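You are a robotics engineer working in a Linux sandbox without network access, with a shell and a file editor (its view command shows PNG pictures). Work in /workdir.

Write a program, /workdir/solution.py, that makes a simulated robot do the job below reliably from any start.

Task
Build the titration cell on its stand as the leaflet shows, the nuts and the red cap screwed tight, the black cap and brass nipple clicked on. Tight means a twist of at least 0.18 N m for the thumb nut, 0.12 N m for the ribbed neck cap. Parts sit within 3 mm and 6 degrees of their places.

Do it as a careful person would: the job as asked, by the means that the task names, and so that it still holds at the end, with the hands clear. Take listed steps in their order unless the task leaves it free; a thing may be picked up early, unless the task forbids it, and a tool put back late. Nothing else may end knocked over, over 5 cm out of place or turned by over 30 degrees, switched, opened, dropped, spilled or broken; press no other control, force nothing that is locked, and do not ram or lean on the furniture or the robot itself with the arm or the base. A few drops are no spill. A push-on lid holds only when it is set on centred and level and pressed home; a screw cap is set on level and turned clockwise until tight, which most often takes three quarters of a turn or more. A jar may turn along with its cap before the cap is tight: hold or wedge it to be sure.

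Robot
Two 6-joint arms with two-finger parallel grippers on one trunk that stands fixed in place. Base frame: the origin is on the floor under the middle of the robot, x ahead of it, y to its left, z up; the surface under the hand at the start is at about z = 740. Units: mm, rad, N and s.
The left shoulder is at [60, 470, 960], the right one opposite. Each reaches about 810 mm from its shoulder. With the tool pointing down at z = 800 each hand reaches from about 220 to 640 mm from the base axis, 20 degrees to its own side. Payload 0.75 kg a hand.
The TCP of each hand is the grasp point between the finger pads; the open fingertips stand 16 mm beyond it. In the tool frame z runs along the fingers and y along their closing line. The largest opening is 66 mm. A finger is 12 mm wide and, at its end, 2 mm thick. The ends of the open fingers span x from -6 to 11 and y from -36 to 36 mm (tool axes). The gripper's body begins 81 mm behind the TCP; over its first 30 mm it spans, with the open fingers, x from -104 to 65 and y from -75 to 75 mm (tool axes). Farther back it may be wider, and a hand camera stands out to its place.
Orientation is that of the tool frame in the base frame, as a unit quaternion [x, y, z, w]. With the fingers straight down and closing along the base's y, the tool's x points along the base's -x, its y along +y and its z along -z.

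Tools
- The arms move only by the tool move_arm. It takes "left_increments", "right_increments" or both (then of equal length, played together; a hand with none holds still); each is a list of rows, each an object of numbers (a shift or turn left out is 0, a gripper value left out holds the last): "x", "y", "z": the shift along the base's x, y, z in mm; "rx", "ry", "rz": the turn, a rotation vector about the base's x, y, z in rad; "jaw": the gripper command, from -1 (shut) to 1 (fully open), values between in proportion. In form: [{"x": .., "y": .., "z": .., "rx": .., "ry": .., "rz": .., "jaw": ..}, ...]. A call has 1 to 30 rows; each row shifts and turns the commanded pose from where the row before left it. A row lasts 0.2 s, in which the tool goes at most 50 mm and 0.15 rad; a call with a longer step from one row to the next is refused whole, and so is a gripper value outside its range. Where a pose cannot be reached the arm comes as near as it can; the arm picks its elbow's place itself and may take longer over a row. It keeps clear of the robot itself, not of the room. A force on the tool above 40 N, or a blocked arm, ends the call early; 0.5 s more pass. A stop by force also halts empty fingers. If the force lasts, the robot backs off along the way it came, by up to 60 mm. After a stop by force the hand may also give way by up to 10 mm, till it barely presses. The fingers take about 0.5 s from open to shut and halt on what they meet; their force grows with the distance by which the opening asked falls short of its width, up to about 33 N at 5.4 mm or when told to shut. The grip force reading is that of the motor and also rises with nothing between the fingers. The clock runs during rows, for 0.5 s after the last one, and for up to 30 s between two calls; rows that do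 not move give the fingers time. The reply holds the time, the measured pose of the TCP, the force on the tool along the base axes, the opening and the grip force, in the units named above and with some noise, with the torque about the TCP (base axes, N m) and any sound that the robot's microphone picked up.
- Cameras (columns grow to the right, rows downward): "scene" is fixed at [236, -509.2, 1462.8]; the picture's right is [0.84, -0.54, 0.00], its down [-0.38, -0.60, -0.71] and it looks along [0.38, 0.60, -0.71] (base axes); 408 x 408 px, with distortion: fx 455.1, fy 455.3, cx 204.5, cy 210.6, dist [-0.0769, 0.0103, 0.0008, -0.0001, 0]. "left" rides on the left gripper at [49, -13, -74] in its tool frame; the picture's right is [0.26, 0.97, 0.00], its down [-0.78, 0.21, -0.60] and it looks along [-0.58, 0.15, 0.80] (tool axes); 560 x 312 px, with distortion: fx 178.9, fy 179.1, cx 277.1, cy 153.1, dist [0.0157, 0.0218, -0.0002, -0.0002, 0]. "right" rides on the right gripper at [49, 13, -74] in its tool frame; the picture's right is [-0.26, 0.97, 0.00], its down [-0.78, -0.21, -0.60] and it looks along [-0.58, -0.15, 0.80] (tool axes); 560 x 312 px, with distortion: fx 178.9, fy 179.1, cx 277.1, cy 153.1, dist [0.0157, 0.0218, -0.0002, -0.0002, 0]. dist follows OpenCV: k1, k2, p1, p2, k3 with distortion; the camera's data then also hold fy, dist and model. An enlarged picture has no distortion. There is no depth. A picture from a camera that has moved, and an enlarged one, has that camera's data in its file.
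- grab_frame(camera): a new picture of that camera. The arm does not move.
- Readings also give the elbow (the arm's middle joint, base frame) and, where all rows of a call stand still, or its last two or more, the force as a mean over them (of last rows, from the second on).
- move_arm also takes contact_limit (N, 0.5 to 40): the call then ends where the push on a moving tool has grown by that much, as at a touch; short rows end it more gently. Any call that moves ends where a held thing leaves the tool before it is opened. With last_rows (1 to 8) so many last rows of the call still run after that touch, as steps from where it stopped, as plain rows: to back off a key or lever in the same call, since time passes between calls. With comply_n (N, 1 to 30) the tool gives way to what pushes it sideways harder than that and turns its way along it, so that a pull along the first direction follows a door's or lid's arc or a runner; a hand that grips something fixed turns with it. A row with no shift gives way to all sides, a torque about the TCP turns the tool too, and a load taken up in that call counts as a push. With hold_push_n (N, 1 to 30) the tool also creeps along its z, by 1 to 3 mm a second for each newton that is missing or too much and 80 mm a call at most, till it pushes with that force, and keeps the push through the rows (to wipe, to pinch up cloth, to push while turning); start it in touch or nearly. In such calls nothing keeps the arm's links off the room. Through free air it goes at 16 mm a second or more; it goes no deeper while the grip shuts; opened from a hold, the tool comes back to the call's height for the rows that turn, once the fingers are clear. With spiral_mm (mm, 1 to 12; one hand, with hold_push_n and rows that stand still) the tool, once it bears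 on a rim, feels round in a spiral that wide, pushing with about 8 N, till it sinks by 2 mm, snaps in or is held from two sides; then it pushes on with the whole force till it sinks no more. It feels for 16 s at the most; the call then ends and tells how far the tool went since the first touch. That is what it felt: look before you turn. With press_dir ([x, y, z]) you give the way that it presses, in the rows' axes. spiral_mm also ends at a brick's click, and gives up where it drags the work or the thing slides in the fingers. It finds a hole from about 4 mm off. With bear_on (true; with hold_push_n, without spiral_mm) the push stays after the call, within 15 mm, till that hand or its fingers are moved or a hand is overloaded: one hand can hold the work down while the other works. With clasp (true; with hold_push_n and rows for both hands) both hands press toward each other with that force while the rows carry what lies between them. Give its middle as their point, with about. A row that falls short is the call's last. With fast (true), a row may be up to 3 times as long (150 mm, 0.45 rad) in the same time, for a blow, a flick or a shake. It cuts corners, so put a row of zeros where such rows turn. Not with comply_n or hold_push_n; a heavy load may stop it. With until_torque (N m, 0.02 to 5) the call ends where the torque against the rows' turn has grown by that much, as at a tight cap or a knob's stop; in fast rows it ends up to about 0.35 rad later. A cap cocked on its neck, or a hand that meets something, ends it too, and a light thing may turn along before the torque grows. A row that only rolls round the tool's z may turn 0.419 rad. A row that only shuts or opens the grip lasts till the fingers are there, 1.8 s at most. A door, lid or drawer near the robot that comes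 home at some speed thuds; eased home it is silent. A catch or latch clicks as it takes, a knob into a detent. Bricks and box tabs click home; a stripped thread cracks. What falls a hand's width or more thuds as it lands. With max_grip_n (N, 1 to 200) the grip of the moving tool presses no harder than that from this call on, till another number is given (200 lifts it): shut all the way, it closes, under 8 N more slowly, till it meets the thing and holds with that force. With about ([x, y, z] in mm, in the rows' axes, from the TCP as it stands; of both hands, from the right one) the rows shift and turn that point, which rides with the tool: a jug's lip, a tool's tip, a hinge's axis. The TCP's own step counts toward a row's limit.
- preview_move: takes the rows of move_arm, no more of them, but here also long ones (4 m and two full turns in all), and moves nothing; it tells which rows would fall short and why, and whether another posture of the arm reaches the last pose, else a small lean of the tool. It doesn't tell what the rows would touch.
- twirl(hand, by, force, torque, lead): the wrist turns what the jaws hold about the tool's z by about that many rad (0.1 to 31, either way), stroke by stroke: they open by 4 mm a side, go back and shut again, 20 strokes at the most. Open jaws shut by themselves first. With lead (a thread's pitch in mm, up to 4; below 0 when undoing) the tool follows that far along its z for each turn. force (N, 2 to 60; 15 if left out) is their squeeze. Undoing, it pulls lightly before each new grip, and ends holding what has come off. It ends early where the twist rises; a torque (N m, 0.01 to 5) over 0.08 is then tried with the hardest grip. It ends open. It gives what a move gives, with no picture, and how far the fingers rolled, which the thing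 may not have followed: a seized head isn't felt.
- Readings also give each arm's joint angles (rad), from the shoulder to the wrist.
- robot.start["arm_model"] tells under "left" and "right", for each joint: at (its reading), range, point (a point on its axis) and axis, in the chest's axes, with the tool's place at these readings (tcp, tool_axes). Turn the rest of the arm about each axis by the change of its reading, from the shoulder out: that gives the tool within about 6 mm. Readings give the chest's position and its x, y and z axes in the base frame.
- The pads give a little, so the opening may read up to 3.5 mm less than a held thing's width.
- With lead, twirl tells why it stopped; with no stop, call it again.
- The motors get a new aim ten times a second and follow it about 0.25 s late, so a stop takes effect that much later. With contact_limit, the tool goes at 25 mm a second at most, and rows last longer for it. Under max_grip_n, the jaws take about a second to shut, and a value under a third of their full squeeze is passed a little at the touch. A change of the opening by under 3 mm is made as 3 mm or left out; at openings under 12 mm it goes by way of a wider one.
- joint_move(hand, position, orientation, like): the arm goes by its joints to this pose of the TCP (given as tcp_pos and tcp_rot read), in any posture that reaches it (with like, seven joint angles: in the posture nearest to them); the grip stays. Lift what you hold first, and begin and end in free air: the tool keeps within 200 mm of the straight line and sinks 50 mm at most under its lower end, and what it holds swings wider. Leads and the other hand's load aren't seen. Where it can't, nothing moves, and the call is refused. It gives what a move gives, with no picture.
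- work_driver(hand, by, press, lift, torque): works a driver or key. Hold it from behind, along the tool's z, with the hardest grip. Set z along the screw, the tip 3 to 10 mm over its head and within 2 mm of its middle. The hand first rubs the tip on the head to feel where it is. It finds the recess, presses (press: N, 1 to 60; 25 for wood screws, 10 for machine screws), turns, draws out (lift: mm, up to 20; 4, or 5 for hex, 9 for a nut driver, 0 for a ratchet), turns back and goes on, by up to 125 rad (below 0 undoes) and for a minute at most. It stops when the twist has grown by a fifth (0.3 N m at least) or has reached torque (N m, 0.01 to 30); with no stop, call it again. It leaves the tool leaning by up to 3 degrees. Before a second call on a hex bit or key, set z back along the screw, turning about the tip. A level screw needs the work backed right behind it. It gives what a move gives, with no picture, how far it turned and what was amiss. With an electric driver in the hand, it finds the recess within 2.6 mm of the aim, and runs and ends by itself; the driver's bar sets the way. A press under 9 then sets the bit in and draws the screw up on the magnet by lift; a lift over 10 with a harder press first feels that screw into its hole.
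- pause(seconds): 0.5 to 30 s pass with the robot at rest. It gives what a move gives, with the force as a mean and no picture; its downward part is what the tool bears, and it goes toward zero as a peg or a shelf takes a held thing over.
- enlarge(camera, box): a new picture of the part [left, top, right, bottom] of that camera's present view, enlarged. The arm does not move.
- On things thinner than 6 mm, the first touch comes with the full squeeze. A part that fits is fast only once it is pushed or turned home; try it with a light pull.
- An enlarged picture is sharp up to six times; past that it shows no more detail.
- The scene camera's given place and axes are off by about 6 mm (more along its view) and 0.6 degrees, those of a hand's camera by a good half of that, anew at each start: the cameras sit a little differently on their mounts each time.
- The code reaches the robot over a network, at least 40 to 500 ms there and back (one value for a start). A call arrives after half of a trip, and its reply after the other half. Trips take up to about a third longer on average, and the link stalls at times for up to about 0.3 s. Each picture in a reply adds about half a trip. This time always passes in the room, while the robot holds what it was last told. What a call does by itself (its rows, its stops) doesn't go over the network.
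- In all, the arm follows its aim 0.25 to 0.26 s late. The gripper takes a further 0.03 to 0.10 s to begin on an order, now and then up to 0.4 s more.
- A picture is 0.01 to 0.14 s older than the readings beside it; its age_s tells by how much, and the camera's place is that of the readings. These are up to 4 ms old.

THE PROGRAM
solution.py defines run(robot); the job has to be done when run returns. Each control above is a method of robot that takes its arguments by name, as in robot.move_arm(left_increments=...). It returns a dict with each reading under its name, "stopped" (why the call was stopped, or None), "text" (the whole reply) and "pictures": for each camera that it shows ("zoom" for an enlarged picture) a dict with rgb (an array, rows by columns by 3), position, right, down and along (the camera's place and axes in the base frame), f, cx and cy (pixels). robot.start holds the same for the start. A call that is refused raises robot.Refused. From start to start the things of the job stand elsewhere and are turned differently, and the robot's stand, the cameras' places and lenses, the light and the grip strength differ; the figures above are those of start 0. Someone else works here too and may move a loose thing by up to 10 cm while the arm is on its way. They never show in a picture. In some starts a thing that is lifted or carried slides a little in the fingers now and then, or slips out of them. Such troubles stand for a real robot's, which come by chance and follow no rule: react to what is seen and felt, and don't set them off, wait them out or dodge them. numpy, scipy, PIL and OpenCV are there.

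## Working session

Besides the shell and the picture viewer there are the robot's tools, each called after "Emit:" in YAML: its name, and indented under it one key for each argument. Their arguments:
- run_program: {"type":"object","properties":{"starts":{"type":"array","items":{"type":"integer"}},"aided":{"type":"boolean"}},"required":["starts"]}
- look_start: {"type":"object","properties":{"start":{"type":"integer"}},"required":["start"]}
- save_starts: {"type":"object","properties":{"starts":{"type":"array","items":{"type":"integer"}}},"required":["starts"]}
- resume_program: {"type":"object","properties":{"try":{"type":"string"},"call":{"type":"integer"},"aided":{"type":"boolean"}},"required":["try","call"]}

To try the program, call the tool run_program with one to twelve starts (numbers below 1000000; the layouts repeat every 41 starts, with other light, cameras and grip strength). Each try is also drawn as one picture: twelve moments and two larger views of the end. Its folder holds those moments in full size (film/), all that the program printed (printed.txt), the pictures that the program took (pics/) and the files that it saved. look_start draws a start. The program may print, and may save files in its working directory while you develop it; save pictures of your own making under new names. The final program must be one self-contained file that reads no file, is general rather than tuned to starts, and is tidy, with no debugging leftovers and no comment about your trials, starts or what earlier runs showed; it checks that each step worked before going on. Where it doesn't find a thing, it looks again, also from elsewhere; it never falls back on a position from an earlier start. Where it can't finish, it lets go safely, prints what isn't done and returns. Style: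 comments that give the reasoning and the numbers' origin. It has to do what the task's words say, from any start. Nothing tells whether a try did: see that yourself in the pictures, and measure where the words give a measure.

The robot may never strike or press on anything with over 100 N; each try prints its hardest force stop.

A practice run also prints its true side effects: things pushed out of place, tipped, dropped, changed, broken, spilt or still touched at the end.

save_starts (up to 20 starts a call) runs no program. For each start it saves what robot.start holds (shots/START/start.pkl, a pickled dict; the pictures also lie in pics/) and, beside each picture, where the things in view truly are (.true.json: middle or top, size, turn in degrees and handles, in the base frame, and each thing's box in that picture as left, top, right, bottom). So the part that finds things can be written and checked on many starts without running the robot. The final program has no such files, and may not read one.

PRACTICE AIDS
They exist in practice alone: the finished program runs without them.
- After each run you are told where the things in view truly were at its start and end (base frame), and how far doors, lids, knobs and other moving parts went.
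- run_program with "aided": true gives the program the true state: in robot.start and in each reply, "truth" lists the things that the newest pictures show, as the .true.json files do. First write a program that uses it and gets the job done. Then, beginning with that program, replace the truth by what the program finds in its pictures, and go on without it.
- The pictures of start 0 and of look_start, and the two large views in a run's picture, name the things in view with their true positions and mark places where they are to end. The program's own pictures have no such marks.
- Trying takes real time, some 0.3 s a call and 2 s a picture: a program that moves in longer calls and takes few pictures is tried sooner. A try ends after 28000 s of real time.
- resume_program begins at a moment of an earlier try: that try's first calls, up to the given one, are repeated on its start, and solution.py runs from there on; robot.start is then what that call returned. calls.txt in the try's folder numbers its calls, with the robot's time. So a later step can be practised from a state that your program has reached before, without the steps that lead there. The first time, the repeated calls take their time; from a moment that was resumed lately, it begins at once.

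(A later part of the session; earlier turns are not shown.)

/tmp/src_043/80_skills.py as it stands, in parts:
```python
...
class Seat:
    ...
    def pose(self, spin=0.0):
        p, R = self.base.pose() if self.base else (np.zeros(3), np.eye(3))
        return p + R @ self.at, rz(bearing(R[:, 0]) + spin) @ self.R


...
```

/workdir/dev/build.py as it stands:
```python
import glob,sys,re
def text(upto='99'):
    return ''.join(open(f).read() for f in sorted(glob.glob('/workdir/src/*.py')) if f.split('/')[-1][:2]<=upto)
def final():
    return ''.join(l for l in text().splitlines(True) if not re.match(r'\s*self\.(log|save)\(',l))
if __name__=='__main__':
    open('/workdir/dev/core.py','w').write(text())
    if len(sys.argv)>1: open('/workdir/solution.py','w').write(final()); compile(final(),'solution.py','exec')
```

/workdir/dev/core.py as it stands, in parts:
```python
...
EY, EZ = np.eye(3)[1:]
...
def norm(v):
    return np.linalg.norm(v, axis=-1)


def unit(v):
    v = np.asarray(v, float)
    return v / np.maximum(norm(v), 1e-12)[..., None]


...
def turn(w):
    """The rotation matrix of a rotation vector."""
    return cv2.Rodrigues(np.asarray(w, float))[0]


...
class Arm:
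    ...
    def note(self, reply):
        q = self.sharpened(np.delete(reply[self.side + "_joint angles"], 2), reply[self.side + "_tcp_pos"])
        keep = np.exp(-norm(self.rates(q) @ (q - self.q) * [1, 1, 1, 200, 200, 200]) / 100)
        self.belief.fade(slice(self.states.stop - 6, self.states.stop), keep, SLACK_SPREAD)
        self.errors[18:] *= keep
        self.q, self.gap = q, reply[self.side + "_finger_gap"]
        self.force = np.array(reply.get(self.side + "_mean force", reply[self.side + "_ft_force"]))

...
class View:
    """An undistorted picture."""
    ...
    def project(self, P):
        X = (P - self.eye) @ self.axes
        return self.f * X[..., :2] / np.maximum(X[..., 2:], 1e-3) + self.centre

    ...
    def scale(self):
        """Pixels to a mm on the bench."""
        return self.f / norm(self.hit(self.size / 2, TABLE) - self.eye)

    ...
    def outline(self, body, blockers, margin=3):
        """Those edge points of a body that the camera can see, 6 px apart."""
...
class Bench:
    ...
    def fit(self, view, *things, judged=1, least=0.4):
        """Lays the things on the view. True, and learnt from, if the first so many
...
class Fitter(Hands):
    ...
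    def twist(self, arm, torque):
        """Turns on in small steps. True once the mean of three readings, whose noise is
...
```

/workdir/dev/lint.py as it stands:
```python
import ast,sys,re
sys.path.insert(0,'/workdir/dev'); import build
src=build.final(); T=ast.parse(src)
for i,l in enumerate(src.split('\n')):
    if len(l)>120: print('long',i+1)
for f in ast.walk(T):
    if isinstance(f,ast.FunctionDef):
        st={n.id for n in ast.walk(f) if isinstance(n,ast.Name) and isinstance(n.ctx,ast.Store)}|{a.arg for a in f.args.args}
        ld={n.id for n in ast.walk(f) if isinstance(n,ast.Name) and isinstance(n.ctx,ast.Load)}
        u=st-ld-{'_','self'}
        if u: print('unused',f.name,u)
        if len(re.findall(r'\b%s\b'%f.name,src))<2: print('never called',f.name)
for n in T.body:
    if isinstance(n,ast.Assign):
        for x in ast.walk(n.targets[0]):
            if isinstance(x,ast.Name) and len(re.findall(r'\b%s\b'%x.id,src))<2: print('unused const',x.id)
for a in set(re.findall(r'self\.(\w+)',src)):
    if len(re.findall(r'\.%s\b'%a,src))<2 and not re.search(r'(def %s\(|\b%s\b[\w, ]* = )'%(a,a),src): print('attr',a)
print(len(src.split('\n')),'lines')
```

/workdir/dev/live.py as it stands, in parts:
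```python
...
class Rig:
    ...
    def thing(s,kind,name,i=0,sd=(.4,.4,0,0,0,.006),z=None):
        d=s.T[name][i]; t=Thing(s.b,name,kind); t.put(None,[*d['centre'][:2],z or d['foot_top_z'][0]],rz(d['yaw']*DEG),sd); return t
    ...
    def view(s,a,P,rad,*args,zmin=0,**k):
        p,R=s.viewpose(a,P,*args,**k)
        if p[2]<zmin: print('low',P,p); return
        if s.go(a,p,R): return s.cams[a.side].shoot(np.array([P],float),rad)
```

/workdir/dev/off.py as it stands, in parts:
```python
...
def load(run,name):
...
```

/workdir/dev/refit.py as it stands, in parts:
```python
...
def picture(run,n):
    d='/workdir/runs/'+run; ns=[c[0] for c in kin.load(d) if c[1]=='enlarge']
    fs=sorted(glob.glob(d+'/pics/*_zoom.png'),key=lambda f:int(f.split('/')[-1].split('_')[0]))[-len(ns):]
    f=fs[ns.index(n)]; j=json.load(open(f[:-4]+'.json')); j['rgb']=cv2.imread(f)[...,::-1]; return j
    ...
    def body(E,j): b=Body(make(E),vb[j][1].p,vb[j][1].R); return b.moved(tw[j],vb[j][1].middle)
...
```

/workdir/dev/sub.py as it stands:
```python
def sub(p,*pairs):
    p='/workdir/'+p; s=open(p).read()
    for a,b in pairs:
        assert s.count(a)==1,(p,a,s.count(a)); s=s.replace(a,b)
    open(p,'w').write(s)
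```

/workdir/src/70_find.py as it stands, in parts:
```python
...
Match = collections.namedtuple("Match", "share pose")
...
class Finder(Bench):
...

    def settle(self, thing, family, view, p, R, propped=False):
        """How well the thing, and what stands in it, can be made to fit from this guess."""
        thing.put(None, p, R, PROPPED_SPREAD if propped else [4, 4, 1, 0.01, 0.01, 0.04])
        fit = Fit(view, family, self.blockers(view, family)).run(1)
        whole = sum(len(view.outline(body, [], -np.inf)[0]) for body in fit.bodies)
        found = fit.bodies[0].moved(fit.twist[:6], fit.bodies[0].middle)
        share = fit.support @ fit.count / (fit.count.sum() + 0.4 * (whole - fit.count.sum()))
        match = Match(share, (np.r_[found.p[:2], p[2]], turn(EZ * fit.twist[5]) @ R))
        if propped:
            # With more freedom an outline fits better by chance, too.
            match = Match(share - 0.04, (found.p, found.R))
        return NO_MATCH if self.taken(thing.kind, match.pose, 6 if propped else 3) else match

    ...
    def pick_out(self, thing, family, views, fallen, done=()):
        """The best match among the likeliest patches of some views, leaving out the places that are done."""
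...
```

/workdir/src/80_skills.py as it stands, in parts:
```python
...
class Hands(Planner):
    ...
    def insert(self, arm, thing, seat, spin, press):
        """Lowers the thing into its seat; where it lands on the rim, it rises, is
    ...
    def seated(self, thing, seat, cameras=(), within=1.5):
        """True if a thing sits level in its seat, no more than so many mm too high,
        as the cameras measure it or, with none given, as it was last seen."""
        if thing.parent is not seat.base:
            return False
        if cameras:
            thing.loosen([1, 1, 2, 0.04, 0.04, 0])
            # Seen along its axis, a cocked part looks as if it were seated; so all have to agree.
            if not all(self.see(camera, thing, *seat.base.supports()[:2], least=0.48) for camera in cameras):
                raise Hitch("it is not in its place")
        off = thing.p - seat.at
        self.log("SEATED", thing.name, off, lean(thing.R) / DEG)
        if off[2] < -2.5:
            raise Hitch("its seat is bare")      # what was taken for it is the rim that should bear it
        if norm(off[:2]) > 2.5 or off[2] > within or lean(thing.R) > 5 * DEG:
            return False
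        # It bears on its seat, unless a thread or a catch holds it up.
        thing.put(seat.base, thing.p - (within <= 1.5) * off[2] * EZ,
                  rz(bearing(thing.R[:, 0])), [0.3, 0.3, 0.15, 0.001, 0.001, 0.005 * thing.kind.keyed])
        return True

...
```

```bash
cd /workdir; python3 - <<'EOF'
import sys; sys.path.insert(0,'dev')
from sub import sub
sub('src/80_skills.py',("if off[2] < -2.5:","if off[2] < -1 - within:"))
sub('src/70_find.py',
('''    def settle(self, thing, family, view, p, R, propped=False):''','''    def borrowed(self, view, body):
        """The share of an outline that runs within 1.5 mm of those of known things, where edges prove nothing."""
        sight = unit(body.middle - view.eye)
        near = [b for b in (t.body() for t in self.things)
                if norm(np.cross(b.middle - view.eye, sight)) < b.size + body.size]
        own, *known = [view.project(view.outline(b, [o for o in near if o is not b])[0]) for b in [body] + near]
        apart = norm(own[:, None] - np.vstack([own[:0], *known])).min(1, initial=np.inf)
        return (apart < max(1.5 * view.scale(), 4)).sum() / (len(own) + 1)

    def settle(self, thing, family, view, p, R, propped=False):'''),
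('''        match = Match(share, (np.r_[found.p[:2], p[2]], turn(EZ * fit.twist[5]) @ R))
''','''        if share > self.MAYBE:
            lent = self.borrowed(view, found)
            self.log("   settle", thing.name, share, lent, found.p)
            share -= 0.35 * lent
        match = Match(share, (np.r_[found.p[:2], p[2]], turn(EZ * fit.twist[5]) @ R))
'''))
EOF
python3 dev/build.py; cd dev; cat > /tmp/a.py <<'EOF'
from refit import *
def view_at(g,run,n):
    calls=kin.load('/workdir/runs/'+run); c=[c for c in calls if c[0]==n][0]; side=c[2]['camera']
    last=[c for c in calls if c[0]<n and 'left_tcp_pos' in c[3]][-1][3]
    for a in g.arms: a.note(last)
    return View(getattr(g,side).camera,picture(run,n))
def test(run,state,name,ns):
    g=load(run,state); t=g.named[name]; g.things=[x for x in g.things if x is not t]; out=[]
    g.log=lambda *a: out.append(a) if 'settle' in a[0] else None
    for n in ns:
        v=view_at(g,run,n); out.clear(); m=g.pick_out(t,[t],[v],True)
        print(run,n,'%.2f'%m.share,m.pose and m.pose[0],[(round(float(a[2]),2),round(float(a[3]),2)) for a in sorted(out,key=lambda a:-a[2])[:3]])
test('071_start174','lost','stopper',[1124,1126,1128,1130,1132,1134,1136])
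test('071_start175','lost','septum',[691,693,695,697,699,701,702,715,717,720])
EOF
python3 - < /tmp/a.py
```

```text
071_start174 1124 0.26 [402.5 116.1 885.3] [(0.51, 0.7), (0.41, 0.86), (0.41, 0.88)]
071_start174 1126 0.29 [382.  141.7 881.4] [(0.34, 0.57), (0.34, 0.59), (0.34, 0.34)]
071_start174 1128 0.30 [366.7 141.1 881.4] [(0.34, 0.46), (0.34, 0.52), (0.33, 0.69)]
071_start174 1130 0.29 [387.1 109.4 881.4] [(0.31, 0.63), (0.3, 0.5)]
071_start174 1132 0.42 [421.1 160.8 787.9] [(0.51, 0.26), (0.43, 0.63), (0.42, 0.75)]
071_start174 1134 0.27 [423.7 193.9 787.9] [(0.37, 0.48), (0.36, 0.9), (0.35, 0.48)]
071_start174 1136 0.26 [350.4 189.3 881.4] [(0.37, 0.49), (0.37, 0.53), (0.36, 0.44)]
071_start175 691 0.69 [312.3 -38.3 746.9] [(0.69, 0.0), (0.55, 0.0), (0.46, 0.0)]
071_start175 693 0.65 [311.8 -38.  746.9] [(0.65, 0.0), (0.42, 0.0)]
071_start175 695 0.29 [ 420.3 -208.   756.9] [(0.52, 0.94), (0.46, 0.57), (0.44, 0.56)]
071_start175 697 0.54 [ 439.6 -144.5  765.6] [(0.58, 0.0), (0.57, 0.0), (0.56, 0.0)]
071_start175 699 0.68 [312.1 -38.2 746.9] [(0.68, 0.0), (0.51, 0.0), (0.36, 0.0)]
071_start175 701 0.00 None []Traceback (most recent call last):
  File "<stdin>", line 14, in <module>
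  File "<stdin>", line 11, in test
  File "<stdin>", line 3, in view_at
KeyError: 'camera'
```

```bash
cd /workdir; python3 dev/build.py; python3 dev/lint.py; cat solution.py
```

```text
long 370
2255 lines
import sys; sys.path.insert(0,'/workdir/dev')
from go import *
def run(robot): go(robot)
```

Emit:
run_program:
  starts: [171,173,174,175,176,177,178,179,180,181,182,183]

```text
start 171: the program ran to its end; ended at 1762 s after 1047 calls; force stops 0; side effects: none; picture: runs/072_start171/film.png
truly, at the start (base frame, mm): cell stand middle [476.0, 52.0, 813.0], turned -86.0 degrees; cell cup middle [651.0, 153.0, 777.0], turned -70.0 degrees; cell gasket middle [409.0, 198.0, 745.0], turned -123.0 degrees; cell head middle [427.0, 414.0, 754.0], turned -68.0 degrees; spacer middle [539.0, -112.0, 784.0], turned -93.0 degrees; spacer middle [536.0, -167.0, 784.0], turned -93.0 degrees; small stir bar middle [533.0, -222.0, 756.0], turned -93.0 degrees; joint sleeve middle [484.0, -109.0, 754.0], turned -93.0 degrees; joint sleeve middle [481.0, -164.0, 754.0], turned -93.0 degrees; joint sleeve middle [478.0, -219.0, 754.0], turned -93.0 degrees; septum plug middle [475.0, -274.0, 751.0], turned -93.0 degrees; generator electrode middle [658.0, -130.0, 806.0], turned -93.0 degrees; indicator electrode middle [652.0, -230.0, 810.0], turned -93.0 degrees; gas inlet middle [661.0, -80.0, 807.0], turned -93.0 degrees; bead tube middle [655.0, -180.0, 848.0], turned -93.0 degrees; vent stopper middle [530.0, -277.0, 754.0], turned -93.0 degrees
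truly, at the end (base frame, mm): cell stand middle [378.0, 7.0, 813.0], turned -83.0 degrees; cell cup middle [378.0, 7.0, 817.0], turned -82.0 degrees; cell gasket middle [379.0, 8.0, 854.0], turned -176.0 degrees; cell head middle [377.0, 8.0, 873.0], turned -83.0 degrees; spacer middle [371.0, 62.0, 820.0], turned -47.0 degrees; spacer middle [385.0, -47.0, 820.0], turned -79.0 degrees; small stir bar middle [379.0, 6.0, 788.0], turned -173.0 degrees; joint sleeve middle [396.0, -6.0, 872.0], turned -128.0 degrees; joint sleeve middle [392.0, 26.0, 872.0], turned -51.0 degrees; joint sleeve middle [359.0, 22.0, 872.0], turned -26.0 degrees; septum plug middle [363.0, -11.0, 886.0], turned -64.0 degrees; generator electrode middle [392.0, 27.0, 859.0], turned -67.0 degrees; indicator electrode middle [396.0, -6.0, 862.0], turned -74.0 degrees; gas inlet middle [359.0, 22.0, 859.0], turned -43.0 degrees; bead tube middle [393.0, 27.0, 928.0], turned -64.0 degrees; vent stopper middle [392.0, 27.0, 959.0], turned -19.0 degrees
ALL DONE []

start 173: the program ran to its end; ended at 2217 s after 1094 calls; force stops 0; side effects: none; picture: runs/072_start173/film.png
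truly, at the start (base frame, mm): cell stand middle [457.0, 66.0, 813.0], turned -102.0 degrees; cell cup middle [616.0, 172.0, 777.0], turned -65.0 degrees; cell gasket middle [344.0, 223.0, 745.0], turned -81.0 degrees; cell head middle [471.0, 370.0, 754.0], turned -116.0 degrees; spacer middle [540.0, -120.0, 784.0], turned -111.0 degrees; spacer middle [520.0, -171.0, 784.0], turned -111.0 degrees; small stir bar middle [500.0, -222.0, 756.0], turned -111.0 degrees; joint sleeve middle [489.0, -100.0, 754.0], turned -111.0 degrees; joint sleeve middle [469.0, -151.0, 754.0], turned -111.0 degrees; joint sleeve middle [449.0, -202.0, 754.0], turned -111.0 degrees; septum plug middle [429.0, -254.0, 751.0], turned -111.0 degrees; generator electrode middle [632.0, -154.0, 806.0], turned -86.0 degrees; indicator electrode middle [639.0, -254.0, 810.0], turned -86.0 degrees; gas inlet middle [628.0, -104.0, 807.0], turned -86.0 degrees; bead tube middle [635.0, -204.0, 848.0], turned -86.0 degrees; vent stopper middle [480.0, -274.0, 754.0], turned -111.0 degrees
truly, at the end (base frame, mm): cell stand middle [376.0, 29.0, 813.0], turned -95.0 degrees; cell cup middle [377.0, 29.0, 817.0], turned -93.0 degrees; cell gasket middle [378.0, 29.0, 854.0], turned -96.0 degrees; cell head middle [377.0, 28.0, 873.0], turned -95.0 degrees; spacer middle [372.0, -26.0, 820.0], turned -89.0 degrees; small stir bar middle [379.0, 29.0, 788.0], turned -6.0 degrees; joint sleeve middle [392.0, 10.0, 872.0], turned -152.0 degrees; joint sleeve middle [395.0, 43.0, 872.0], turned -116.0 degrees; joint sleeve middle [362.0, 45.0, 872.0], turned -110.0 degrees; septum plug middle [359.0, 13.0, 886.0], turned -84.0 degrees; generator electrode middle [396.0, 43.0, 859.0], turned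 -45.0 degrees; indicator electrode middle [393.0, 10.0, 862.0], turned -62.0 degrees; gas inlet middle [362.0, 46.0, 859.0], turned -61.0 degrees; bead tube middle [396.0, 43.0, 928.0], turned -54.0 degrees; vent stopper middle [396.0, 43.0, 959.0], turned -134.0 degrees; thumb nut middle [381.0, 84.0, 881.0], turned 162.0 degrees
ALL DONE []

start 174: the program ran to its end; ended at 1824 s after 1160 calls; force stops 0; side effects: none; picture: runs/072_start174/film.png
truly, at the start (base frame, mm): cell stand middle [524.0, 87.0, 813.0], turned -68.0 degrees; cell cup middle [617.0, 261.0, 777.0], turned -106.0 degrees; cell gasket middle [361.0, 127.0, 745.0], turned -122.0 degrees; cell head middle [399.0, 396.0, 754.0], turned -126.0 degrees; spacer middle [428.0, -97.0, 784.0], turned -82.0 degrees; spacer middle [436.0, -151.0, 784.0], turned -82.0 degrees; small stir bar middle [444.0, -205.0, 756.0], turned -82.0 degrees; joint sleeve middle [374.0, -104.0, 754.0], turned -82.0 degrees; joint sleeve middle [382.0, -159.0, 754.0], turned -82.0 degrees; joint sleeve middle [389.0, -213.0, 754.0], turned -82.0 degrees; septum plug middle [397.0, -268.0, 751.0], turned -82.0 degrees; generator electrode middle [591.0, -138.0, 806.0], turned -81.0 degrees; indicator electrode middle [607.0, -237.0, 810.0], turned -81.0 degrees; gas inlet middle [583.0, -89.0, 807.0], turned -81.0 degrees; bead tube middle [599.0, -187.0, 848.0], turned -81.0 degrees; vent stopper middle [451.0, -260.0, 754.0], turned -82.0 degrees
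truly, at the end (base frame, mm): cell stand middle [411.0, 112.0, 813.0], turned -74.0 degrees; cell cup middle [412.0, 112.0, 817.0], turned 174.0 degrees; cell gasket middle [413.0, 113.0, 854.0], turned -124.0 degrees; cell head middle [411.0, 112.0, 873.0], turned -74.0 degrees; spacer middle [396.0, 165.0, 820.0], turned -26.0 degrees; spacer middle [427.0, 59.0, 820.0], turned -108.0 degrees; small stir bar middle [413.0, 114.0, 788.0], turned 16.0 degrees; joint sleeve middle [431.0, 100.0, 872.0], turned -150.0 degrees; joint sleeve middle [423.0, 133.0, 872.0], turned -89.0 degrees; joint sleeve middle [392.0, 124.0, 872.0], turned 61.0 degrees; septum plug middle [400.0, 92.0, 886.0], turned -109.0 degrees; generator electrode middle [423.0, 133.0, 859.0], turned -16.0 degrees; indicator electrode middle [431.0, 100.0, 862.0], turned -113.0 degrees; gas inlet middle [392.0, 124.0, 859.0], turned -72.0 degrees; bead tube middle [423.0, 133.0, 928.0], turned -89.0 degrees; vent stopper middle [423.0, 133.0, 959.0], turned -116.0 degrees
ALL DONE []

start 175: the program ran to its end; ended at 1815 s after 1174 calls; force stops 0; side effects: none; picture: runs/072_start175/film.png
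truly, at the start (base frame, mm): cell stand middle [497.0, 56.0, 813.0], turned -99.0 degrees; cell cup middle [645.0, 266.0, 777.0], turned -92.0 degrees; cell gasket middle [504.0, 211.0, 745.0], turned -91.0 degrees; cell head middle [350.0, 315.0, 754.0], turned -84.0 degrees; spacer middle [428.0, -90.0, 784.0], turned -64.0 degrees; spacer middle [452.0, -139.0, 784.0], turned -64.0 degrees; joint sleeve middle [379.0, -114.0, 754.0], turned -64.0 degrees; joint sleeve middle [403.0, -163.0, 754.0], turned -64.0 degrees; joint sleeve middle [427.0, -213.0, 754.0], turned -64.0 degrees; septum plug middle [452.0, -262.0, 751.0], turned -64.0 degrees; generator electrode middle [659.0, -172.0, 806.0], turned -96.0 degrees; indicator electrode middle [649.0, -272.0, 810.0], turned -96.0 degrees; gas inlet middle [664.0, -122.0, 807.0], turned -96.0 degrees; bead tube middle [654.0, -222.0, 848.0], turned -96.0 degrees; vent stopper middle [501.0, -238.0, 754.0], turned -64.0 degrees; thumb nut middle [572.0, 328.0, 748.0], turned -63.0 degrees
truly, at the end (base frame, mm): cell stand middle [404.0, 95.0, 813.0], turned -100.0 degrees; cell cup middle [404.0, 95.0, 817.0], turned -81.0 degrees; cell gasket middle [405.0, 96.0, 854.0], turned -103.0 degrees; cell head middle [404.0, 95.0, 873.0], turned -101.0 degrees; spacer middle [414.0, 149.0, 820.0], turned -10.0 degrees; spacer middle [394.0, 41.0, 820.0], turned -37.0 degrees; joint sleeve middle [417.0, 75.0, 872.0], turned -176.0 degrees; joint sleeve middle [423.0, 108.0, 872.0], turned 3.0 degrees; joint sleeve middle [391.0, 115.0, 872.0], turned 34.0 degrees; septum plug middle [384.0, 82.0, 886.0], turned 23.0 degrees; indicator electrode middle [417.0, 75.0, 862.0], turned 22.0 degrees; gas inlet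 middle [392.0, 115.0, 859.0], turned -65.0 degrees; bead tube middle [424.0, 108.0, 928.0], turned -36.0 degrees; vent stopper middle [424.0, 108.0, 959.0], turned 23.0 degrees; thumb nut middle [413.0, 149.0, 881.0], turned -115.0 degrees; thumb nut middle [394.0, 41.0, 881.0], turned -177.0 degrees
ALL DONE []

start 176: the program ran to its end; ended at 1674 s after 1039 calls; force stops 0; side effects: none; picture: runs/072_start176/film.png
truly, at the start (base frame, mm): cell stand middle [527.0, 90.0, 813.0], turned -96.0 degrees; cell cup middle [665.0, 119.0, 777.0], turned -78.0 degrees; cell gasket middle [374.0, 184.0, 745.0], turned -88.0 degrees; cell head middle [404.0, 375.0, 754.0], turned -64.0 degrees; spacer middle [479.0, -100.0, 784.0], turned -67.0 degrees; spacer middle [500.0, -151.0, 784.0], turned -67.0 degrees; small stir bar middle [522.0, -201.0, 756.0], turned -67.0 degrees; joint sleeve middle [428.0, -121.0, 754.0], turned -67.0 degrees; joint sleeve middle [450.0, -172.0, 754.0], turned -67.0 degrees; joint sleeve middle [471.0, -223.0, 754.0], turned -67.0 degrees; septum plug middle [492.0, -273.0, 751.0], turned -67.0 degrees; generator electrode middle [663.0, -113.0, 806.0], turned -90.0 degrees; indicator electrode middle [664.0, -213.0, 810.0], turned -90.0 degrees; gas inlet middle [663.0, -63.0, 807.0], turned -90.0 degrees; bead tube middle [664.0, -163.0, 848.0], turned -90.0 degrees; vent stopper middle [543.0, -252.0, 754.0], turned -67.0 degrees
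truly, at the end (base frame, mm): cell stand middle [370.0, 5.0, 813.0], turned -106.0 degrees; cell cup middle [371.0, 4.0, 817.0], turned -81.0 degrees; cell gasket middle [370.0, 4.0, 854.0], turned -116.0 degrees; cell head middle [370.0, 4.0, 873.0], turned -106.0 degrees; spacer middle [354.0, -48.0, 820.0], turned -50.0 degrees; joint sleeve middle [381.0, -16.0, 872.0], turned -136.0 degrees; joint sleeve middle [391.0, 15.0, 872.0], turned -91.0 degrees; joint sleeve middle [360.0, 25.0, 872.0], turned -31.0 degrees; septum plug middle [350.0, -7.0, 886.0], turned -34.0 degrees; generator electrode middle [392.0, 15.0, 859.0], turned -27.0 degrees; indicator electrode middle [382.0, -16.0, 862.0], turned -98.0 degrees; gas inlet middle [360.0, 25.0, 859.0], turned -70.0 degrees; bead tube middle [392.0, 15.0, 928.0], turned -61.0 degrees; vent stopper middle [392.0, 15.0, 959.0], turned -45.0 degrees; thumb nut middle [355.0, -48.0, 881.0], turned 146.0 degrees; thumb nut middle [385.0, 57.0, 881.0], turned 179.0 degrees
ALL DONE []

start 177: the program ran to its end; ended at 1776 s after 1068 calls; force stops 0; side effects: none; picture: runs/072_start177/film.png
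truly, at the start (base frame, mm): cell stand middle [501.0, 68.0, 813.0], turned -110.0 degrees; cell cup middle [650.0, 174.0, 777.0], turned -82.0 degrees; cell gasket middle [394.0, 240.0, 745.0], turned -97.0 degrees; cell head middle [363.0, 391.0, 754.0], turned -79.0 degrees; spacer middle [443.0, -77.0, 784.0], turned -73.0 degrees; spacer middle [459.0, -129.0, 784.0], turned -73.0 degrees; joint sleeve middle [390.0, -93.0, 754.0], turned -73.0 degrees; joint sleeve middle [407.0, -145.0, 754.0], turned -73.0 degrees; joint sleeve middle [423.0, -198.0, 754.0], turned -73.0 degrees; septum plug middle [439.0, -250.0, 751.0], turned -73.0 degrees; generator electrode middle [661.0, -170.0, 806.0], turned -94.0 degrees; indicator electrode middle [654.0, -270.0, 810.0], turned -94.0 degrees; gas inlet middle [664.0, -121.0, 807.0], turned -94.0 degrees; bead tube middle [657.0, -220.0, 848.0], turned -94.0 degrees; vent stopper middle [491.0, -234.0, 754.0], turned -73.0 degrees; thumb nut middle [541.0, 227.0, 748.0], turned -86.0 degrees
truly, at the end (base frame, mm): cell stand middle [424.0, 94.0, 813.0], turned -109.0 degrees; cell cup middle [425.0, 94.0, 817.0], turned -80.0 degrees; cell gasket middle [425.0, 95.0, 854.0], turned -105.0 degrees; cell head middle [424.0, 94.0, 873.0], turned -110.0 degrees; spacer middle [443.0, 146.0, 820.0], turned -97.0 degrees; spacer middle [406.0, 43.0, 820.0], turned -18.0 degrees; joint sleeve middle [434.0, 73.0, 872.0], turned -35.0 degrees; joint sleeve middle [446.0, 105.0, 872.0], turned -95.0 degrees; joint sleeve middle [414.0, 115.0, 872.0], turned -94.0 degrees; septum plug middle [403.0, 84.0, 886.0], turned 10.0 degrees; generator electrode middle [446.0, 105.0, 859.0], turned -41.0 degrees; indicator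 electrode middle [435.0, 73.0, 862.0], turned -6.0 degrees; gas inlet middle [415.0, 115.0, 859.0], turned -75.0 degrees; bead tube middle [446.0, 105.0, 928.0], turned -99.0 degrees; vent stopper middle [446.0, 106.0, 959.0], turned -102.0 degrees; thumb nut middle [406.0, 42.0, 881.0], turned -136.0 degrees
ALL DONE []

start 178: the program ran to its end; ended at 2038 s after 1139 calls; force stops 0; side effects: none; picture: runs/072_start178/film.png
truly, at the start (base frame, mm): cell stand middle [472.0, 69.0, 813.0], turned -114.0 degrees; cell cup middle [653.0, 122.0, 777.0], turned -54.0 degrees; cell gasket middle [474.0, 234.0, 745.0], turned -83.0 degrees; cell head middle [422.0, 389.0, 754.0], turned -111.0 degrees; spacer middle [551.0, -109.0, 784.0], turned -90.0 degrees; spacer middle [552.0, -164.0, 784.0], turned -90.0 degrees; joint sleeve middle [496.0, -109.0, 754.0], turned -90.0 degrees; joint sleeve middle [497.0, -164.0, 754.0], turned -90.0 degrees; joint sleeve middle [497.0, -219.0, 754.0], turned -90.0 degrees; septum plug middle [497.0, -274.0, 751.0], turned -90.0 degrees; generator electrode middle [651.0, -110.0, 806.0], turned -83.0 degrees; indicator electrode middle [664.0, -209.0, 810.0], turned -83.0 degrees; gas inlet middle [645.0, -60.0, 807.0], turned -83.0 degrees; bead tube middle [657.0, -159.0, 848.0], turned -83.0 degrees; vent stopper middle [552.0, -274.0, 754.0], turned -90.0 degrees; thumb nut middle [664.0, 272.0, 748.0], turned -121.0 degrees
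truly, at the end (base frame, mm): cell stand middle [414.0, 98.0, 813.0], turned -120.0 degrees; cell cup middle [415.0, 97.0, 817.0], turned -97.0 degrees; cell gasket middle [414.0, 96.0, 854.0], turned -115.0 degrees; cell head middle [414.0, 97.0, 873.0], turned -120.0 degrees; spacer middle [387.0, 50.0, 820.0], turned -53.0 degrees; joint sleeve middle [420.0, 75.0, 872.0], turned 45.0 degrees; joint sleeve middle [437.0, 103.0, 872.0], turned -10.0 degrees; joint sleeve middle [409.0, 120.0, 872.0], turned -15.0 degrees; septum plug middle [392.0, 91.0, 886.0], turned 3.0 degrees; generator electrode middle [438.0, 104.0, 859.0], turned -58.0 degrees; indicator electrode middle [420.0, 75.0, 862.0], turned -38.0 degrees; gas inlet middle [410.0, 120.0, 859.0], turned -72.0 degrees; bead tube middle [438.0, 103.0, 928.0], turned -43.0 degrees; vent stopper middle [438.0, 103.0, 959.0], turned 0.0 degrees; thumb nut middle [442.0, 145.0, 881.0], turned -170.0 degrees; thumb nut middle [387.0, 50.0, 881.0], turned 162.0 degrees
ALL DONE []

start 179: the program ran to its end; ended at 1596 s after 1059 calls; force stops 0; side effects: none; picture: runs/072_start179/film.png
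truly, at the start (base frame, mm): cell stand middle [441.0, 78.0, 813.0], turned -87.0 degrees; cell cup middle [632.0, 236.0, 777.0], turned -86.0 degrees; cell gasket middle [389.0, 232.0, 745.0], turned -93.0 degrees; cell head middle [396.0, 368.0, 754.0], turned -98.0 degrees; spacer middle [383.0, -81.0, 784.0], turned -70.0 degrees; spacer middle [402.0, -133.0, 784.0], turned -70.0 degrees; small stir bar middle [421.0, -185.0, 756.0], turned -70.0 degrees; joint sleeve middle [331.0, -101.0, 754.0], turned -70.0 degrees; joint sleeve middle [351.0, -152.0, 754.0], turned -70.0 degrees; joint sleeve middle [370.0, -204.0, 754.0], turned -70.0 degrees; septum plug middle [389.0, -255.0, 751.0], turned -70.0 degrees; generator electrode middle [610.0, -72.0, 806.0], turned -70.0 degrees; indicator electrode middle [645.0, -166.0, 810.0], turned -70.0 degrees; gas inlet middle [593.0, -25.0, 807.0], turned -70.0 degrees; bead tube middle [627.0, -119.0, 848.0], turned -70.0 degrees; vent stopper middle [441.0, -236.0, 754.0], turned -70.0 degrees
truly, at the end (base frame, mm): cell stand middle [394.0, 100.0, 813.0], turned -87.0 degrees; cell cup middle [395.0, 99.0, 817.0], turned -149.0 degrees; cell gasket middle [395.0, 98.0, 854.0], turned -104.0 degrees; cell head middle [395.0, 99.0, 873.0], turned -88.0 degrees; spacer middle [392.0, 154.0, 820.0], turned -53.0 degrees; spacer middle [397.0, 45.0, 820.0], turned -96.0 degrees; small stir bar middle [395.0, 98.0, 788.0], turned 2.0 degrees; joint sleeve middle [411.0, 83.0, 872.0], turned -11.0 degrees; generator electrode middle [410.0, 116.0, 859.0], turned -23.0 degrees; indicator electrode middle [411.0, 83.0, 862.0], turned -38.0 degrees; gas inlet middle [378.0, 114.0, 859.0], turned -98.0 degrees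; bead tube middle [410.0, 116.0, 928.0], turned -67.0 degrees; vent stopper middle [410.0, 116.0, 959.0], turned -102.0 degrees; thumb nut middle [392.0, 155.0, 881.0], turned 171.0 degrees; thumb nut middle [396.0, 45.0, 881.0], turned 128.0 degrees; ribbed neck cap middle [379.0, 82.0, 887.0], turned -153.0 degrees
ALL DONE []

start 180: the program ran to its end; ended at 1746 s after 1054 calls; force stops 0; side effects: none; picture: runs/072_start180/film.png
truly, at the start (base frame, mm): cell stand middle [492.0, 90.0, 813.0], turned -107.0 degrees; cell cup middle [641.0, 249.0, 777.0], turned -97.0 degrees; cell gasket middle [445.0, 234.0, 745.0], turned -92.0 degrees; cell head middle [442.0, 372.0, 754.0], turned -120.0 degrees; spacer middle [543.0, -54.0, 784.0], turned -89.0 degrees; spacer middle [544.0, -109.0, 784.0], turned -89.0 degrees; small stir bar middle [545.0, -164.0, 756.0], turned -89.0 degrees; joint sleeve middle [488.0, -56.0, 754.0], turned -89.0 degrees; joint sleeve middle [489.0, -111.0, 754.0], turned -89.0 degrees; joint sleeve middle [490.0, -166.0, 754.0], turned -89.0 degrees; septum plug middle [492.0, -221.0, 751.0], turned -89.0 degrees; generator electrode middle [665.0, -141.0, 806.0], turned -99.0 degrees; indicator electrode middle [649.0, -240.0, 810.0], turned -99.0 degrees; gas inlet middle [672.0, -92.0, 807.0], turned -99.0 degrees; bead tube middle [657.0, -190.0, 848.0], turned -99.0 degrees; vent stopper middle [547.0, -219.0, 754.0], turned -89.0 degrees
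truly, at the end (base frame, mm): cell stand middle [372.0, 72.0, 813.0], turned -104.0 degrees; cell cup middle [372.0, 71.0, 817.0], turned -126.0 degrees; cell gasket middle [372.0, 71.0, 854.0], turned -117.0 degrees; cell head middle [372.0, 71.0, 873.0], turned -105.0 degrees; spacer middle [359.0, 19.0, 820.0], turned -70.0 degrees; septum plug middle [352.0, 59.0, 886.0], turned -99.0 degrees; generator electrode middle [392.0, 84.0, 859.0], turned -19.0 degrees; indicator electrode middle [385.0, 50.0, 862.0], turned -38.0 degrees; gas inlet middle [361.0, 90.0, 859.0], turned -48.0 degrees; bead tube middle [392.0, 85.0, 928.0], turned -65.0 degrees; vent stopper middle [392.0, 84.0, 959.0], turned -95.0 degrees; thumb nut middle [386.0, 125.0, 881.0], turned -139.0 degrees; thumb nut middle [358.0, 19.0, 881.0], turned -163.0 degrees; ribbed neck cap middle [352.0, 59.0, 887.0], turned -165.0 degrees; contact cap middle [385.0, 50.0, 915.0], turned -171.0 degrees; hose nipple middle [361.0, 90.0, 915.0], turned -103.0 degrees
ALL DONE ['the stir bar is not seen within 3 mm and 6 degrees of its place in the cup']

start 181: the program ran to its end; ended at 1783 s after 1077 calls; force stops 0; side effects: none; picture: runs/072_start181/film.png
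truly, at the start (base frame, mm): cell stand middle [513.0, 78.0, 813.0], turned -92.0 degrees; cell cup middle [608.0, 243.0, 777.0], turned -78.0 degrees; cell gasket middle [332.0, 127.0, 745.0], turned -63.0 degrees; cell head middle [481.0, 365.0, 754.0], turned -83.0 degrees; spacer middle [503.0, -100.0, 784.0], turned -108.0 degrees; spacer middle [486.0, -153.0, 784.0], turned -108.0 degrees; small stir bar middle [469.0, -205.0, 756.0], turned -108.0 degrees; joint sleeve middle [451.0, -84.0, 754.0], turned -108.0 degrees; joint sleeve middle [434.0, -136.0, 754.0], turned -108.0 degrees; joint sleeve middle [417.0, -188.0, 754.0], turned -108.0 degrees; septum plug middle [400.0, -241.0, 751.0], turned -108.0 degrees; generator electrode middle [606.0, -142.0, 806.0], turned -78.0 degrees; indicator electrode middle [627.0, -240.0, 810.0], turned -78.0 degrees; gas inlet middle [595.0, -93.0, 807.0], turned -78.0 degrees; bead tube middle [616.0, -191.0, 848.0], turned -78.0 degrees; vent stopper middle [452.0, -257.0, 754.0], turned -108.0 degrees
truly, at the end (base frame, mm): cell stand middle [412.0, 106.0, 813.0], turned -99.0 degrees; cell cup middle [413.0, 106.0, 817.0], turned -26.0 degrees; cell gasket middle [414.0, 106.0, 854.0], turned -57.0 degrees; cell head middle [412.0, 106.0, 873.0], turned -99.0 degrees; spacer middle [404.0, 52.0, 820.0], turned -48.0 degrees; joint sleeve middle [399.0, 126.0, 872.0], turned -6.0 degrees; septum plug middle [394.0, 93.0, 886.0], turned -21.0 degrees; generator electrode middle [431.0, 121.0, 859.0], turned -10.0 degrees; gas inlet middle [399.0, 126.0, 859.0], turned -28.0 degrees; bead tube middle [431.0, 121.0, 928.0], turned -7.0 degrees; vent stopper middle [431.0, 121.0, 959.0], turned -3.0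 degrees; thumb nut middle [420.0, 160.0, 881.0], turned -135.0 degrees; thumb nut middle [404.0, 51.0, 881.0], turned -172.0 degrees; ribbed neck cap middle [393.0, 93.0, 887.0], turned 136.0 degrees; contact cap middle [427.0, 87.0, 915.0], turned -150.0 degrees; hose nipple middle [399.0, 126.0, 915.0], turned -80.0 degrees
ALL DONE []

start 182: the program ran to its end; ended at 1714 s after 1116 calls; force stops 0; side effects: none; picture: runs/072_start182/film.png
truly, at the start (base frame, mm): cell stand middle [448.0, 64.0, 813.0], turned -84.0 degrees; cell cup middle [584.0, 106.0, 777.0], turned -70.0 degrees; cell gasket middle [361.0, 222.0, 745.0], turned -54.0 degrees; cell head middle [477.0, 392.0, 754.0], turned -113.0 degrees; spacer middle [496.0, -102.0, 784.0], turned -104.0 degrees; spacer middle [483.0, -156.0, 784.0], turned -104.0 degrees; small stir bar middle [470.0, -209.0, 756.0], turned -104.0 degrees; joint sleeve middle [443.0, -89.0, 754.0], turned -104.0 degrees; joint sleeve middle [430.0, -143.0, 754.0], turned -104.0 degrees; joint sleeve middle [417.0, -196.0, 754.0], turned -104.0 degrees; septum plug middle [404.0, -250.0, 751.0], turned -104.0 degrees; generator electrode middle [625.0, -98.0, 806.0], turned -102.0 degrees; indicator electrode middle [604.0, -196.0, 810.0], turned -102.0 degrees; gas inlet middle [635.0, -49.0, 807.0], turned -102.0 degrees; bead tube middle [615.0, -147.0, 848.0], turned -102.0 degrees; vent stopper middle [458.0, -263.0, 754.0], turned -104.0 degrees
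truly, at the end (base frame, mm): cell stand middle [363.0, 26.0, 813.0], turned -81.0 degrees; cell cup middle [364.0, 26.0, 817.0], turned -57.0 degrees; cell gasket middle [363.0, 26.0, 854.0], turned -70.0 degrees; cell head middle [363.0, 26.0, 873.0], turned -81.0 degrees; spacer middle [354.0, 80.0, 820.0], turned -107.0 degrees; spacer middle [373.0, -28.0, 820.0], turned -84.0 degrees; small stir bar middle [363.0, 25.0, 788.0], turned -171.0 degrees; joint sleeve middle [382.0, 12.0, 872.0], turned -155.0 degrees; joint sleeve middle [376.0, 46.0, 872.0], turned -126.0 degrees; joint sleeve middle [345.0, 40.0, 872.0], turned -48.0 degrees; septum plug middle [350.0, 8.0, 886.0], turned -116.0 degrees; generator electrode middle [376.0, 46.0, 859.0], turned -26.0 degrees; indicator electrode middle [382.0, 12.0, 862.0], turned -71.0 degrees; gas inlet middle [345.0, 40.0, 859.0], turned -53.0 degrees; bead tube middle [376.0, 46.0, 928.0], turned -72.0 degrees; vent stopper middle [376.0, 47.0, 959.0], turned -127.0 degrees
ALL DONE []

start 183: the program ran to its end; ended at 1854 s after 1098 calls; force stops 0; side effects: none; picture: runs/072_start183/film.png
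truly, at the start (base frame, mm): cell stand middle [487.0, 62.0, 813.0], turned -104.0 degrees; cell cup middle [616.0, 232.0, 777.0], turned -113.0 degrees; cell gasket middle [402.0, 228.0, 745.0], turned -64.0 degrees; cell head middle [381.0, 397.0, 754.0], turned -98.0 degrees; spacer middle [467.0, -105.0, 784.0], turned -96.0 degrees; spacer middle [462.0, -160.0, 784.0], turned -96.0 degrees; small stir bar middle [457.0, -214.0, 756.0], turned -96.0 degrees; joint sleeve middle [413.0, -99.0, 754.0], turned -96.0 degrees; joint sleeve middle [407.0, -154.0, 754.0], turned -96.0 degrees; joint sleeve middle [402.0, -209.0, 754.0], turned -96.0 degrees; septum plug middle [397.0, -264.0, 751.0], turned -96.0 degrees; generator electrode middle [598.0, -163.0, 806.0], turned -75.0 degrees; indicator electrode middle [623.0, -260.0, 810.0], turned -75.0 degrees; gas inlet middle [585.0, -115.0, 807.0], turned -75.0 degrees; bead tube middle [611.0, -211.0, 848.0], turned -75.0 degrees; vent stopper middle [451.0, -269.0, 754.0], turned -96.0 degrees
truly, at the end (base frame, mm): cell stand middle [404.0, 93.0, 813.0], turned -110.0 degrees; cell cup middle [405.0, 92.0, 817.0], turned 130.0 degrees; cell gasket middle [405.0, 92.0, 854.0], turned -80.0 degrees; cell head middle [404.0, 92.0, 873.0], turned -110.0 degrees; spacer middle [423.0, 144.0, 820.0], turned -113.0 degrees; spacer middle [386.0, 41.0, 820.0], turned -80.0 degrees; small stir bar middle [403.0, 88.0, 788.0], turned 161.0 degrees; joint sleeve middle [415.0, 71.0, 872.0], turned -64.0 degrees; joint sleeve middle [426.0, 102.0, 872.0], turned -155.0 degrees; joint sleeve middle [395.0, 112.0, 872.0], turned -125.0 degrees; septum plug middle [383.0, 82.0, 886.0], turned -125.0 degrees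; generator electrode middle [426.0, 101.0, 859.0], turned -21.0 degrees; indicator electrode middle [415.0, 71.0, 862.0], turned -65.0 degrees; gas inlet middle [395.0, 112.0, 859.0], turned -87.0 degrees; bead tube middle [426.0, 101.0, 928.0], turned -84.0 degrees; vent stopper middle [427.0, 101.0, 959.0], turned -118.0 degrees
ALL DONE ['the stir bar is not seen within 3 mm and 6 degrees of its place in the cup']
```

```bash
cd /workdir; python3 dev/sm.py 072 | head -100; python3 dev/rel.py 072 | head -60
```

```text
072_start171 stir_bar@249(52) plan stir bar (1,right,57) (0,right,90); bar True [1.4 0.5 0. ] -0.72 | first_nut@443(124) T0.39/12 | second_nut@564(121) T0.39/13 | red_cap@668(73) T0.27/7
072_start173 stir_bar@261(57) plan stir bar (-2,right,46) (0,left,90); plan stir bar (-4,right,80); bar True [ 0.5  2.  -0. ] 0.70 | first_nut@440(115) T0.40/13 | second_nut@594(154) T0.44/14 | septum@637(43) 630 LOST septum it is not in its place | red_cap@700(63) T0.35/5 | black_cap@1029(54) 978 LOST black cap it is not where it was
072_start174 stir_bar@272(57) plan stir bar (-5,right,57) (0,left,90); bar True [-1.3  0.3 -0. ] 1.24 | first_nut@469(133) T0.39/16 | second_nut@596(127) T0.36/11 | septum@675(79) | red_cap@741(66) T0.30/2 | second_sleeve@823(50) plan second sleeve (-1,left,35); 779 LOST second sleeve it is not where it was | third_sleeve@883(60)
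072_start175 stir_bar@267(66) plan stir bar (-2,right,57) (2,left,90); bar True [1.  0.5 0. ] -0.15 | first_nut@443(111) T0.43/12 | second_nut@566(123) 446 LOST second nut it is not where it was; T0.40/11 | red_cap@684(76) T0.45/2 | first_sleeve@802(118) | gas_inlet@1008(54)
072_start176 stir_bar@250(50) plan stir bar (0,right,46) (-1,right,90); plan stir bar (-1,right,90); bar True [-1.6  0.3  0. ] 0.00 | first_nut@418(103) T0.40/9 | second_nut@541(123) T0.38/8 | septum@580(39) 571 LOST septum it is not in its place | red_cap@651(71) T0.28/5 | gas_inlet@888(64) plan gas inlet (-7,right,46) (8,right,51) (0,right,44)
072_start177 stir_bar@260(65) plan stir bar (0,right,57) (1,left,90); bar True [0.6 2.  0. ] -1.61 | first_nut@462(142) T0.37/14 | second_nut@590(128) T0.38/13 | red_cap@707(78) T0.32/8
072_start178 stir_bar@286(83) plan stir bar (0,right,46) (2,left,90); plan stir bar (5,right,80) (2,left,90); bar True [-1.   0.6  0. ] 0.48 | gasket@348(62) 318 AGAIN gasket | first_nut@509(127) T0.38/10 | second_nut@627(118) T0.41/16 | red_cap@729(61) T0.38/2
072_start179 stir_bar@257(56) plan stir bar (0,right,57) (2,left,90); bar True [0.8 0.5 0. ] 0.47 | first_nut@437(114) T0.36/10 | second_nut@552(115) T0.39/8 | septum@599(47) 592 LOST septum it is not in its place | red_cap@662(63) T0.43/3
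072_start180 stir_bar@259(61) plan stir bar (0,right,46) (-1,left,90); bar False [-0. -0.  0.] -0.00 | first_nut@427(101) T0.37/9 | second_nut@534(107) T0.39/11 | red_cap@631(66) T0.46/3 | gas_inlet@888(63) plan gas inlet (-6,right,46) (8,right,57) (2,right,39)
072_start181 stand@133(54) 81 LOST gasket it is not where it was | stir_bar@295(54) plan stir bar (0,right,57) (2,left,90); bar True [-0.3  0.6 -0. ] 0.86 | first_nut@488(128) T0.48/16 | second_nut@589(101) T0.37/9 | red_cap@693(72) T0.39/5
072_start182 cup@209(41) 172 LOST cup it is not where it was | stir_bar@262(53) plan stir bar (0,right,57) (-2,right,90); plan stir bar (-2,right,90); bar True [ 0.3 -0.3  0. ] -0.95 | first_nut@448(115) T0.39/11 | second_nut@566(118) T0.41/15 | septum@631(65) | red_cap@717(86) T0.24/3
072_start183 stir_bar@266(54) plan stir bar (0,right,57) (2,left,90); bar True [ 4.7 -0.3  0. ] -0.57 | first_nut@461(130) T0.39/10 | second_nut@596(135) T0.39/11 | red_cap@686(62) T0.32/2 | nipple@990(75)
== spacer 107
   ok 24 14:24
   retry 1 1:1
== cup 12
   ok 12 11:8 12:4
== gasket 9.5
   ok 12 4:1 6:3 7:5 8:3
   retry 1 2:1
   again 1 6.8(072_178@314)
== head 27.4
   ok 12 14:12
== nut 13.4
   ok 24 4:1 5:15 6:8
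   retry 13 0:2 1:8 2:3
== septum 9.6
   ok 9 7:1 8:2 9:6
   retry 13 0:1 1:4 2:8
   lost 3 8.8(072_179@588) 9.4(072_176@567) 9.7(072_173@626)
== red cap 16
   ok 12 6:1 10:1 11:10
   retry 1 -1:1
== sleeve 12.5
   ok 36 4:1 10:5 11:4 12:25 13:1
   retry 22 0:9 1:11 2:1 3:1
== generator 74
   ok 12 14:12
== indicator 72
   ok 12 14:12
== gas inlet 74
   ok 12 14:12
   retry 1 -2:1
== nipple 8
   ok 12 4:1 6:11
   retry 8 0:2 1:6
== black cap 8
   ok 12 6:9 7:2 8:1
   retry 1 1:1
== bead tube 11
   ok 12 9:1 10:10 11:1
   retry 1 -1:1
== stopper 10
   ok 12 8:4 9:7 10:1
```

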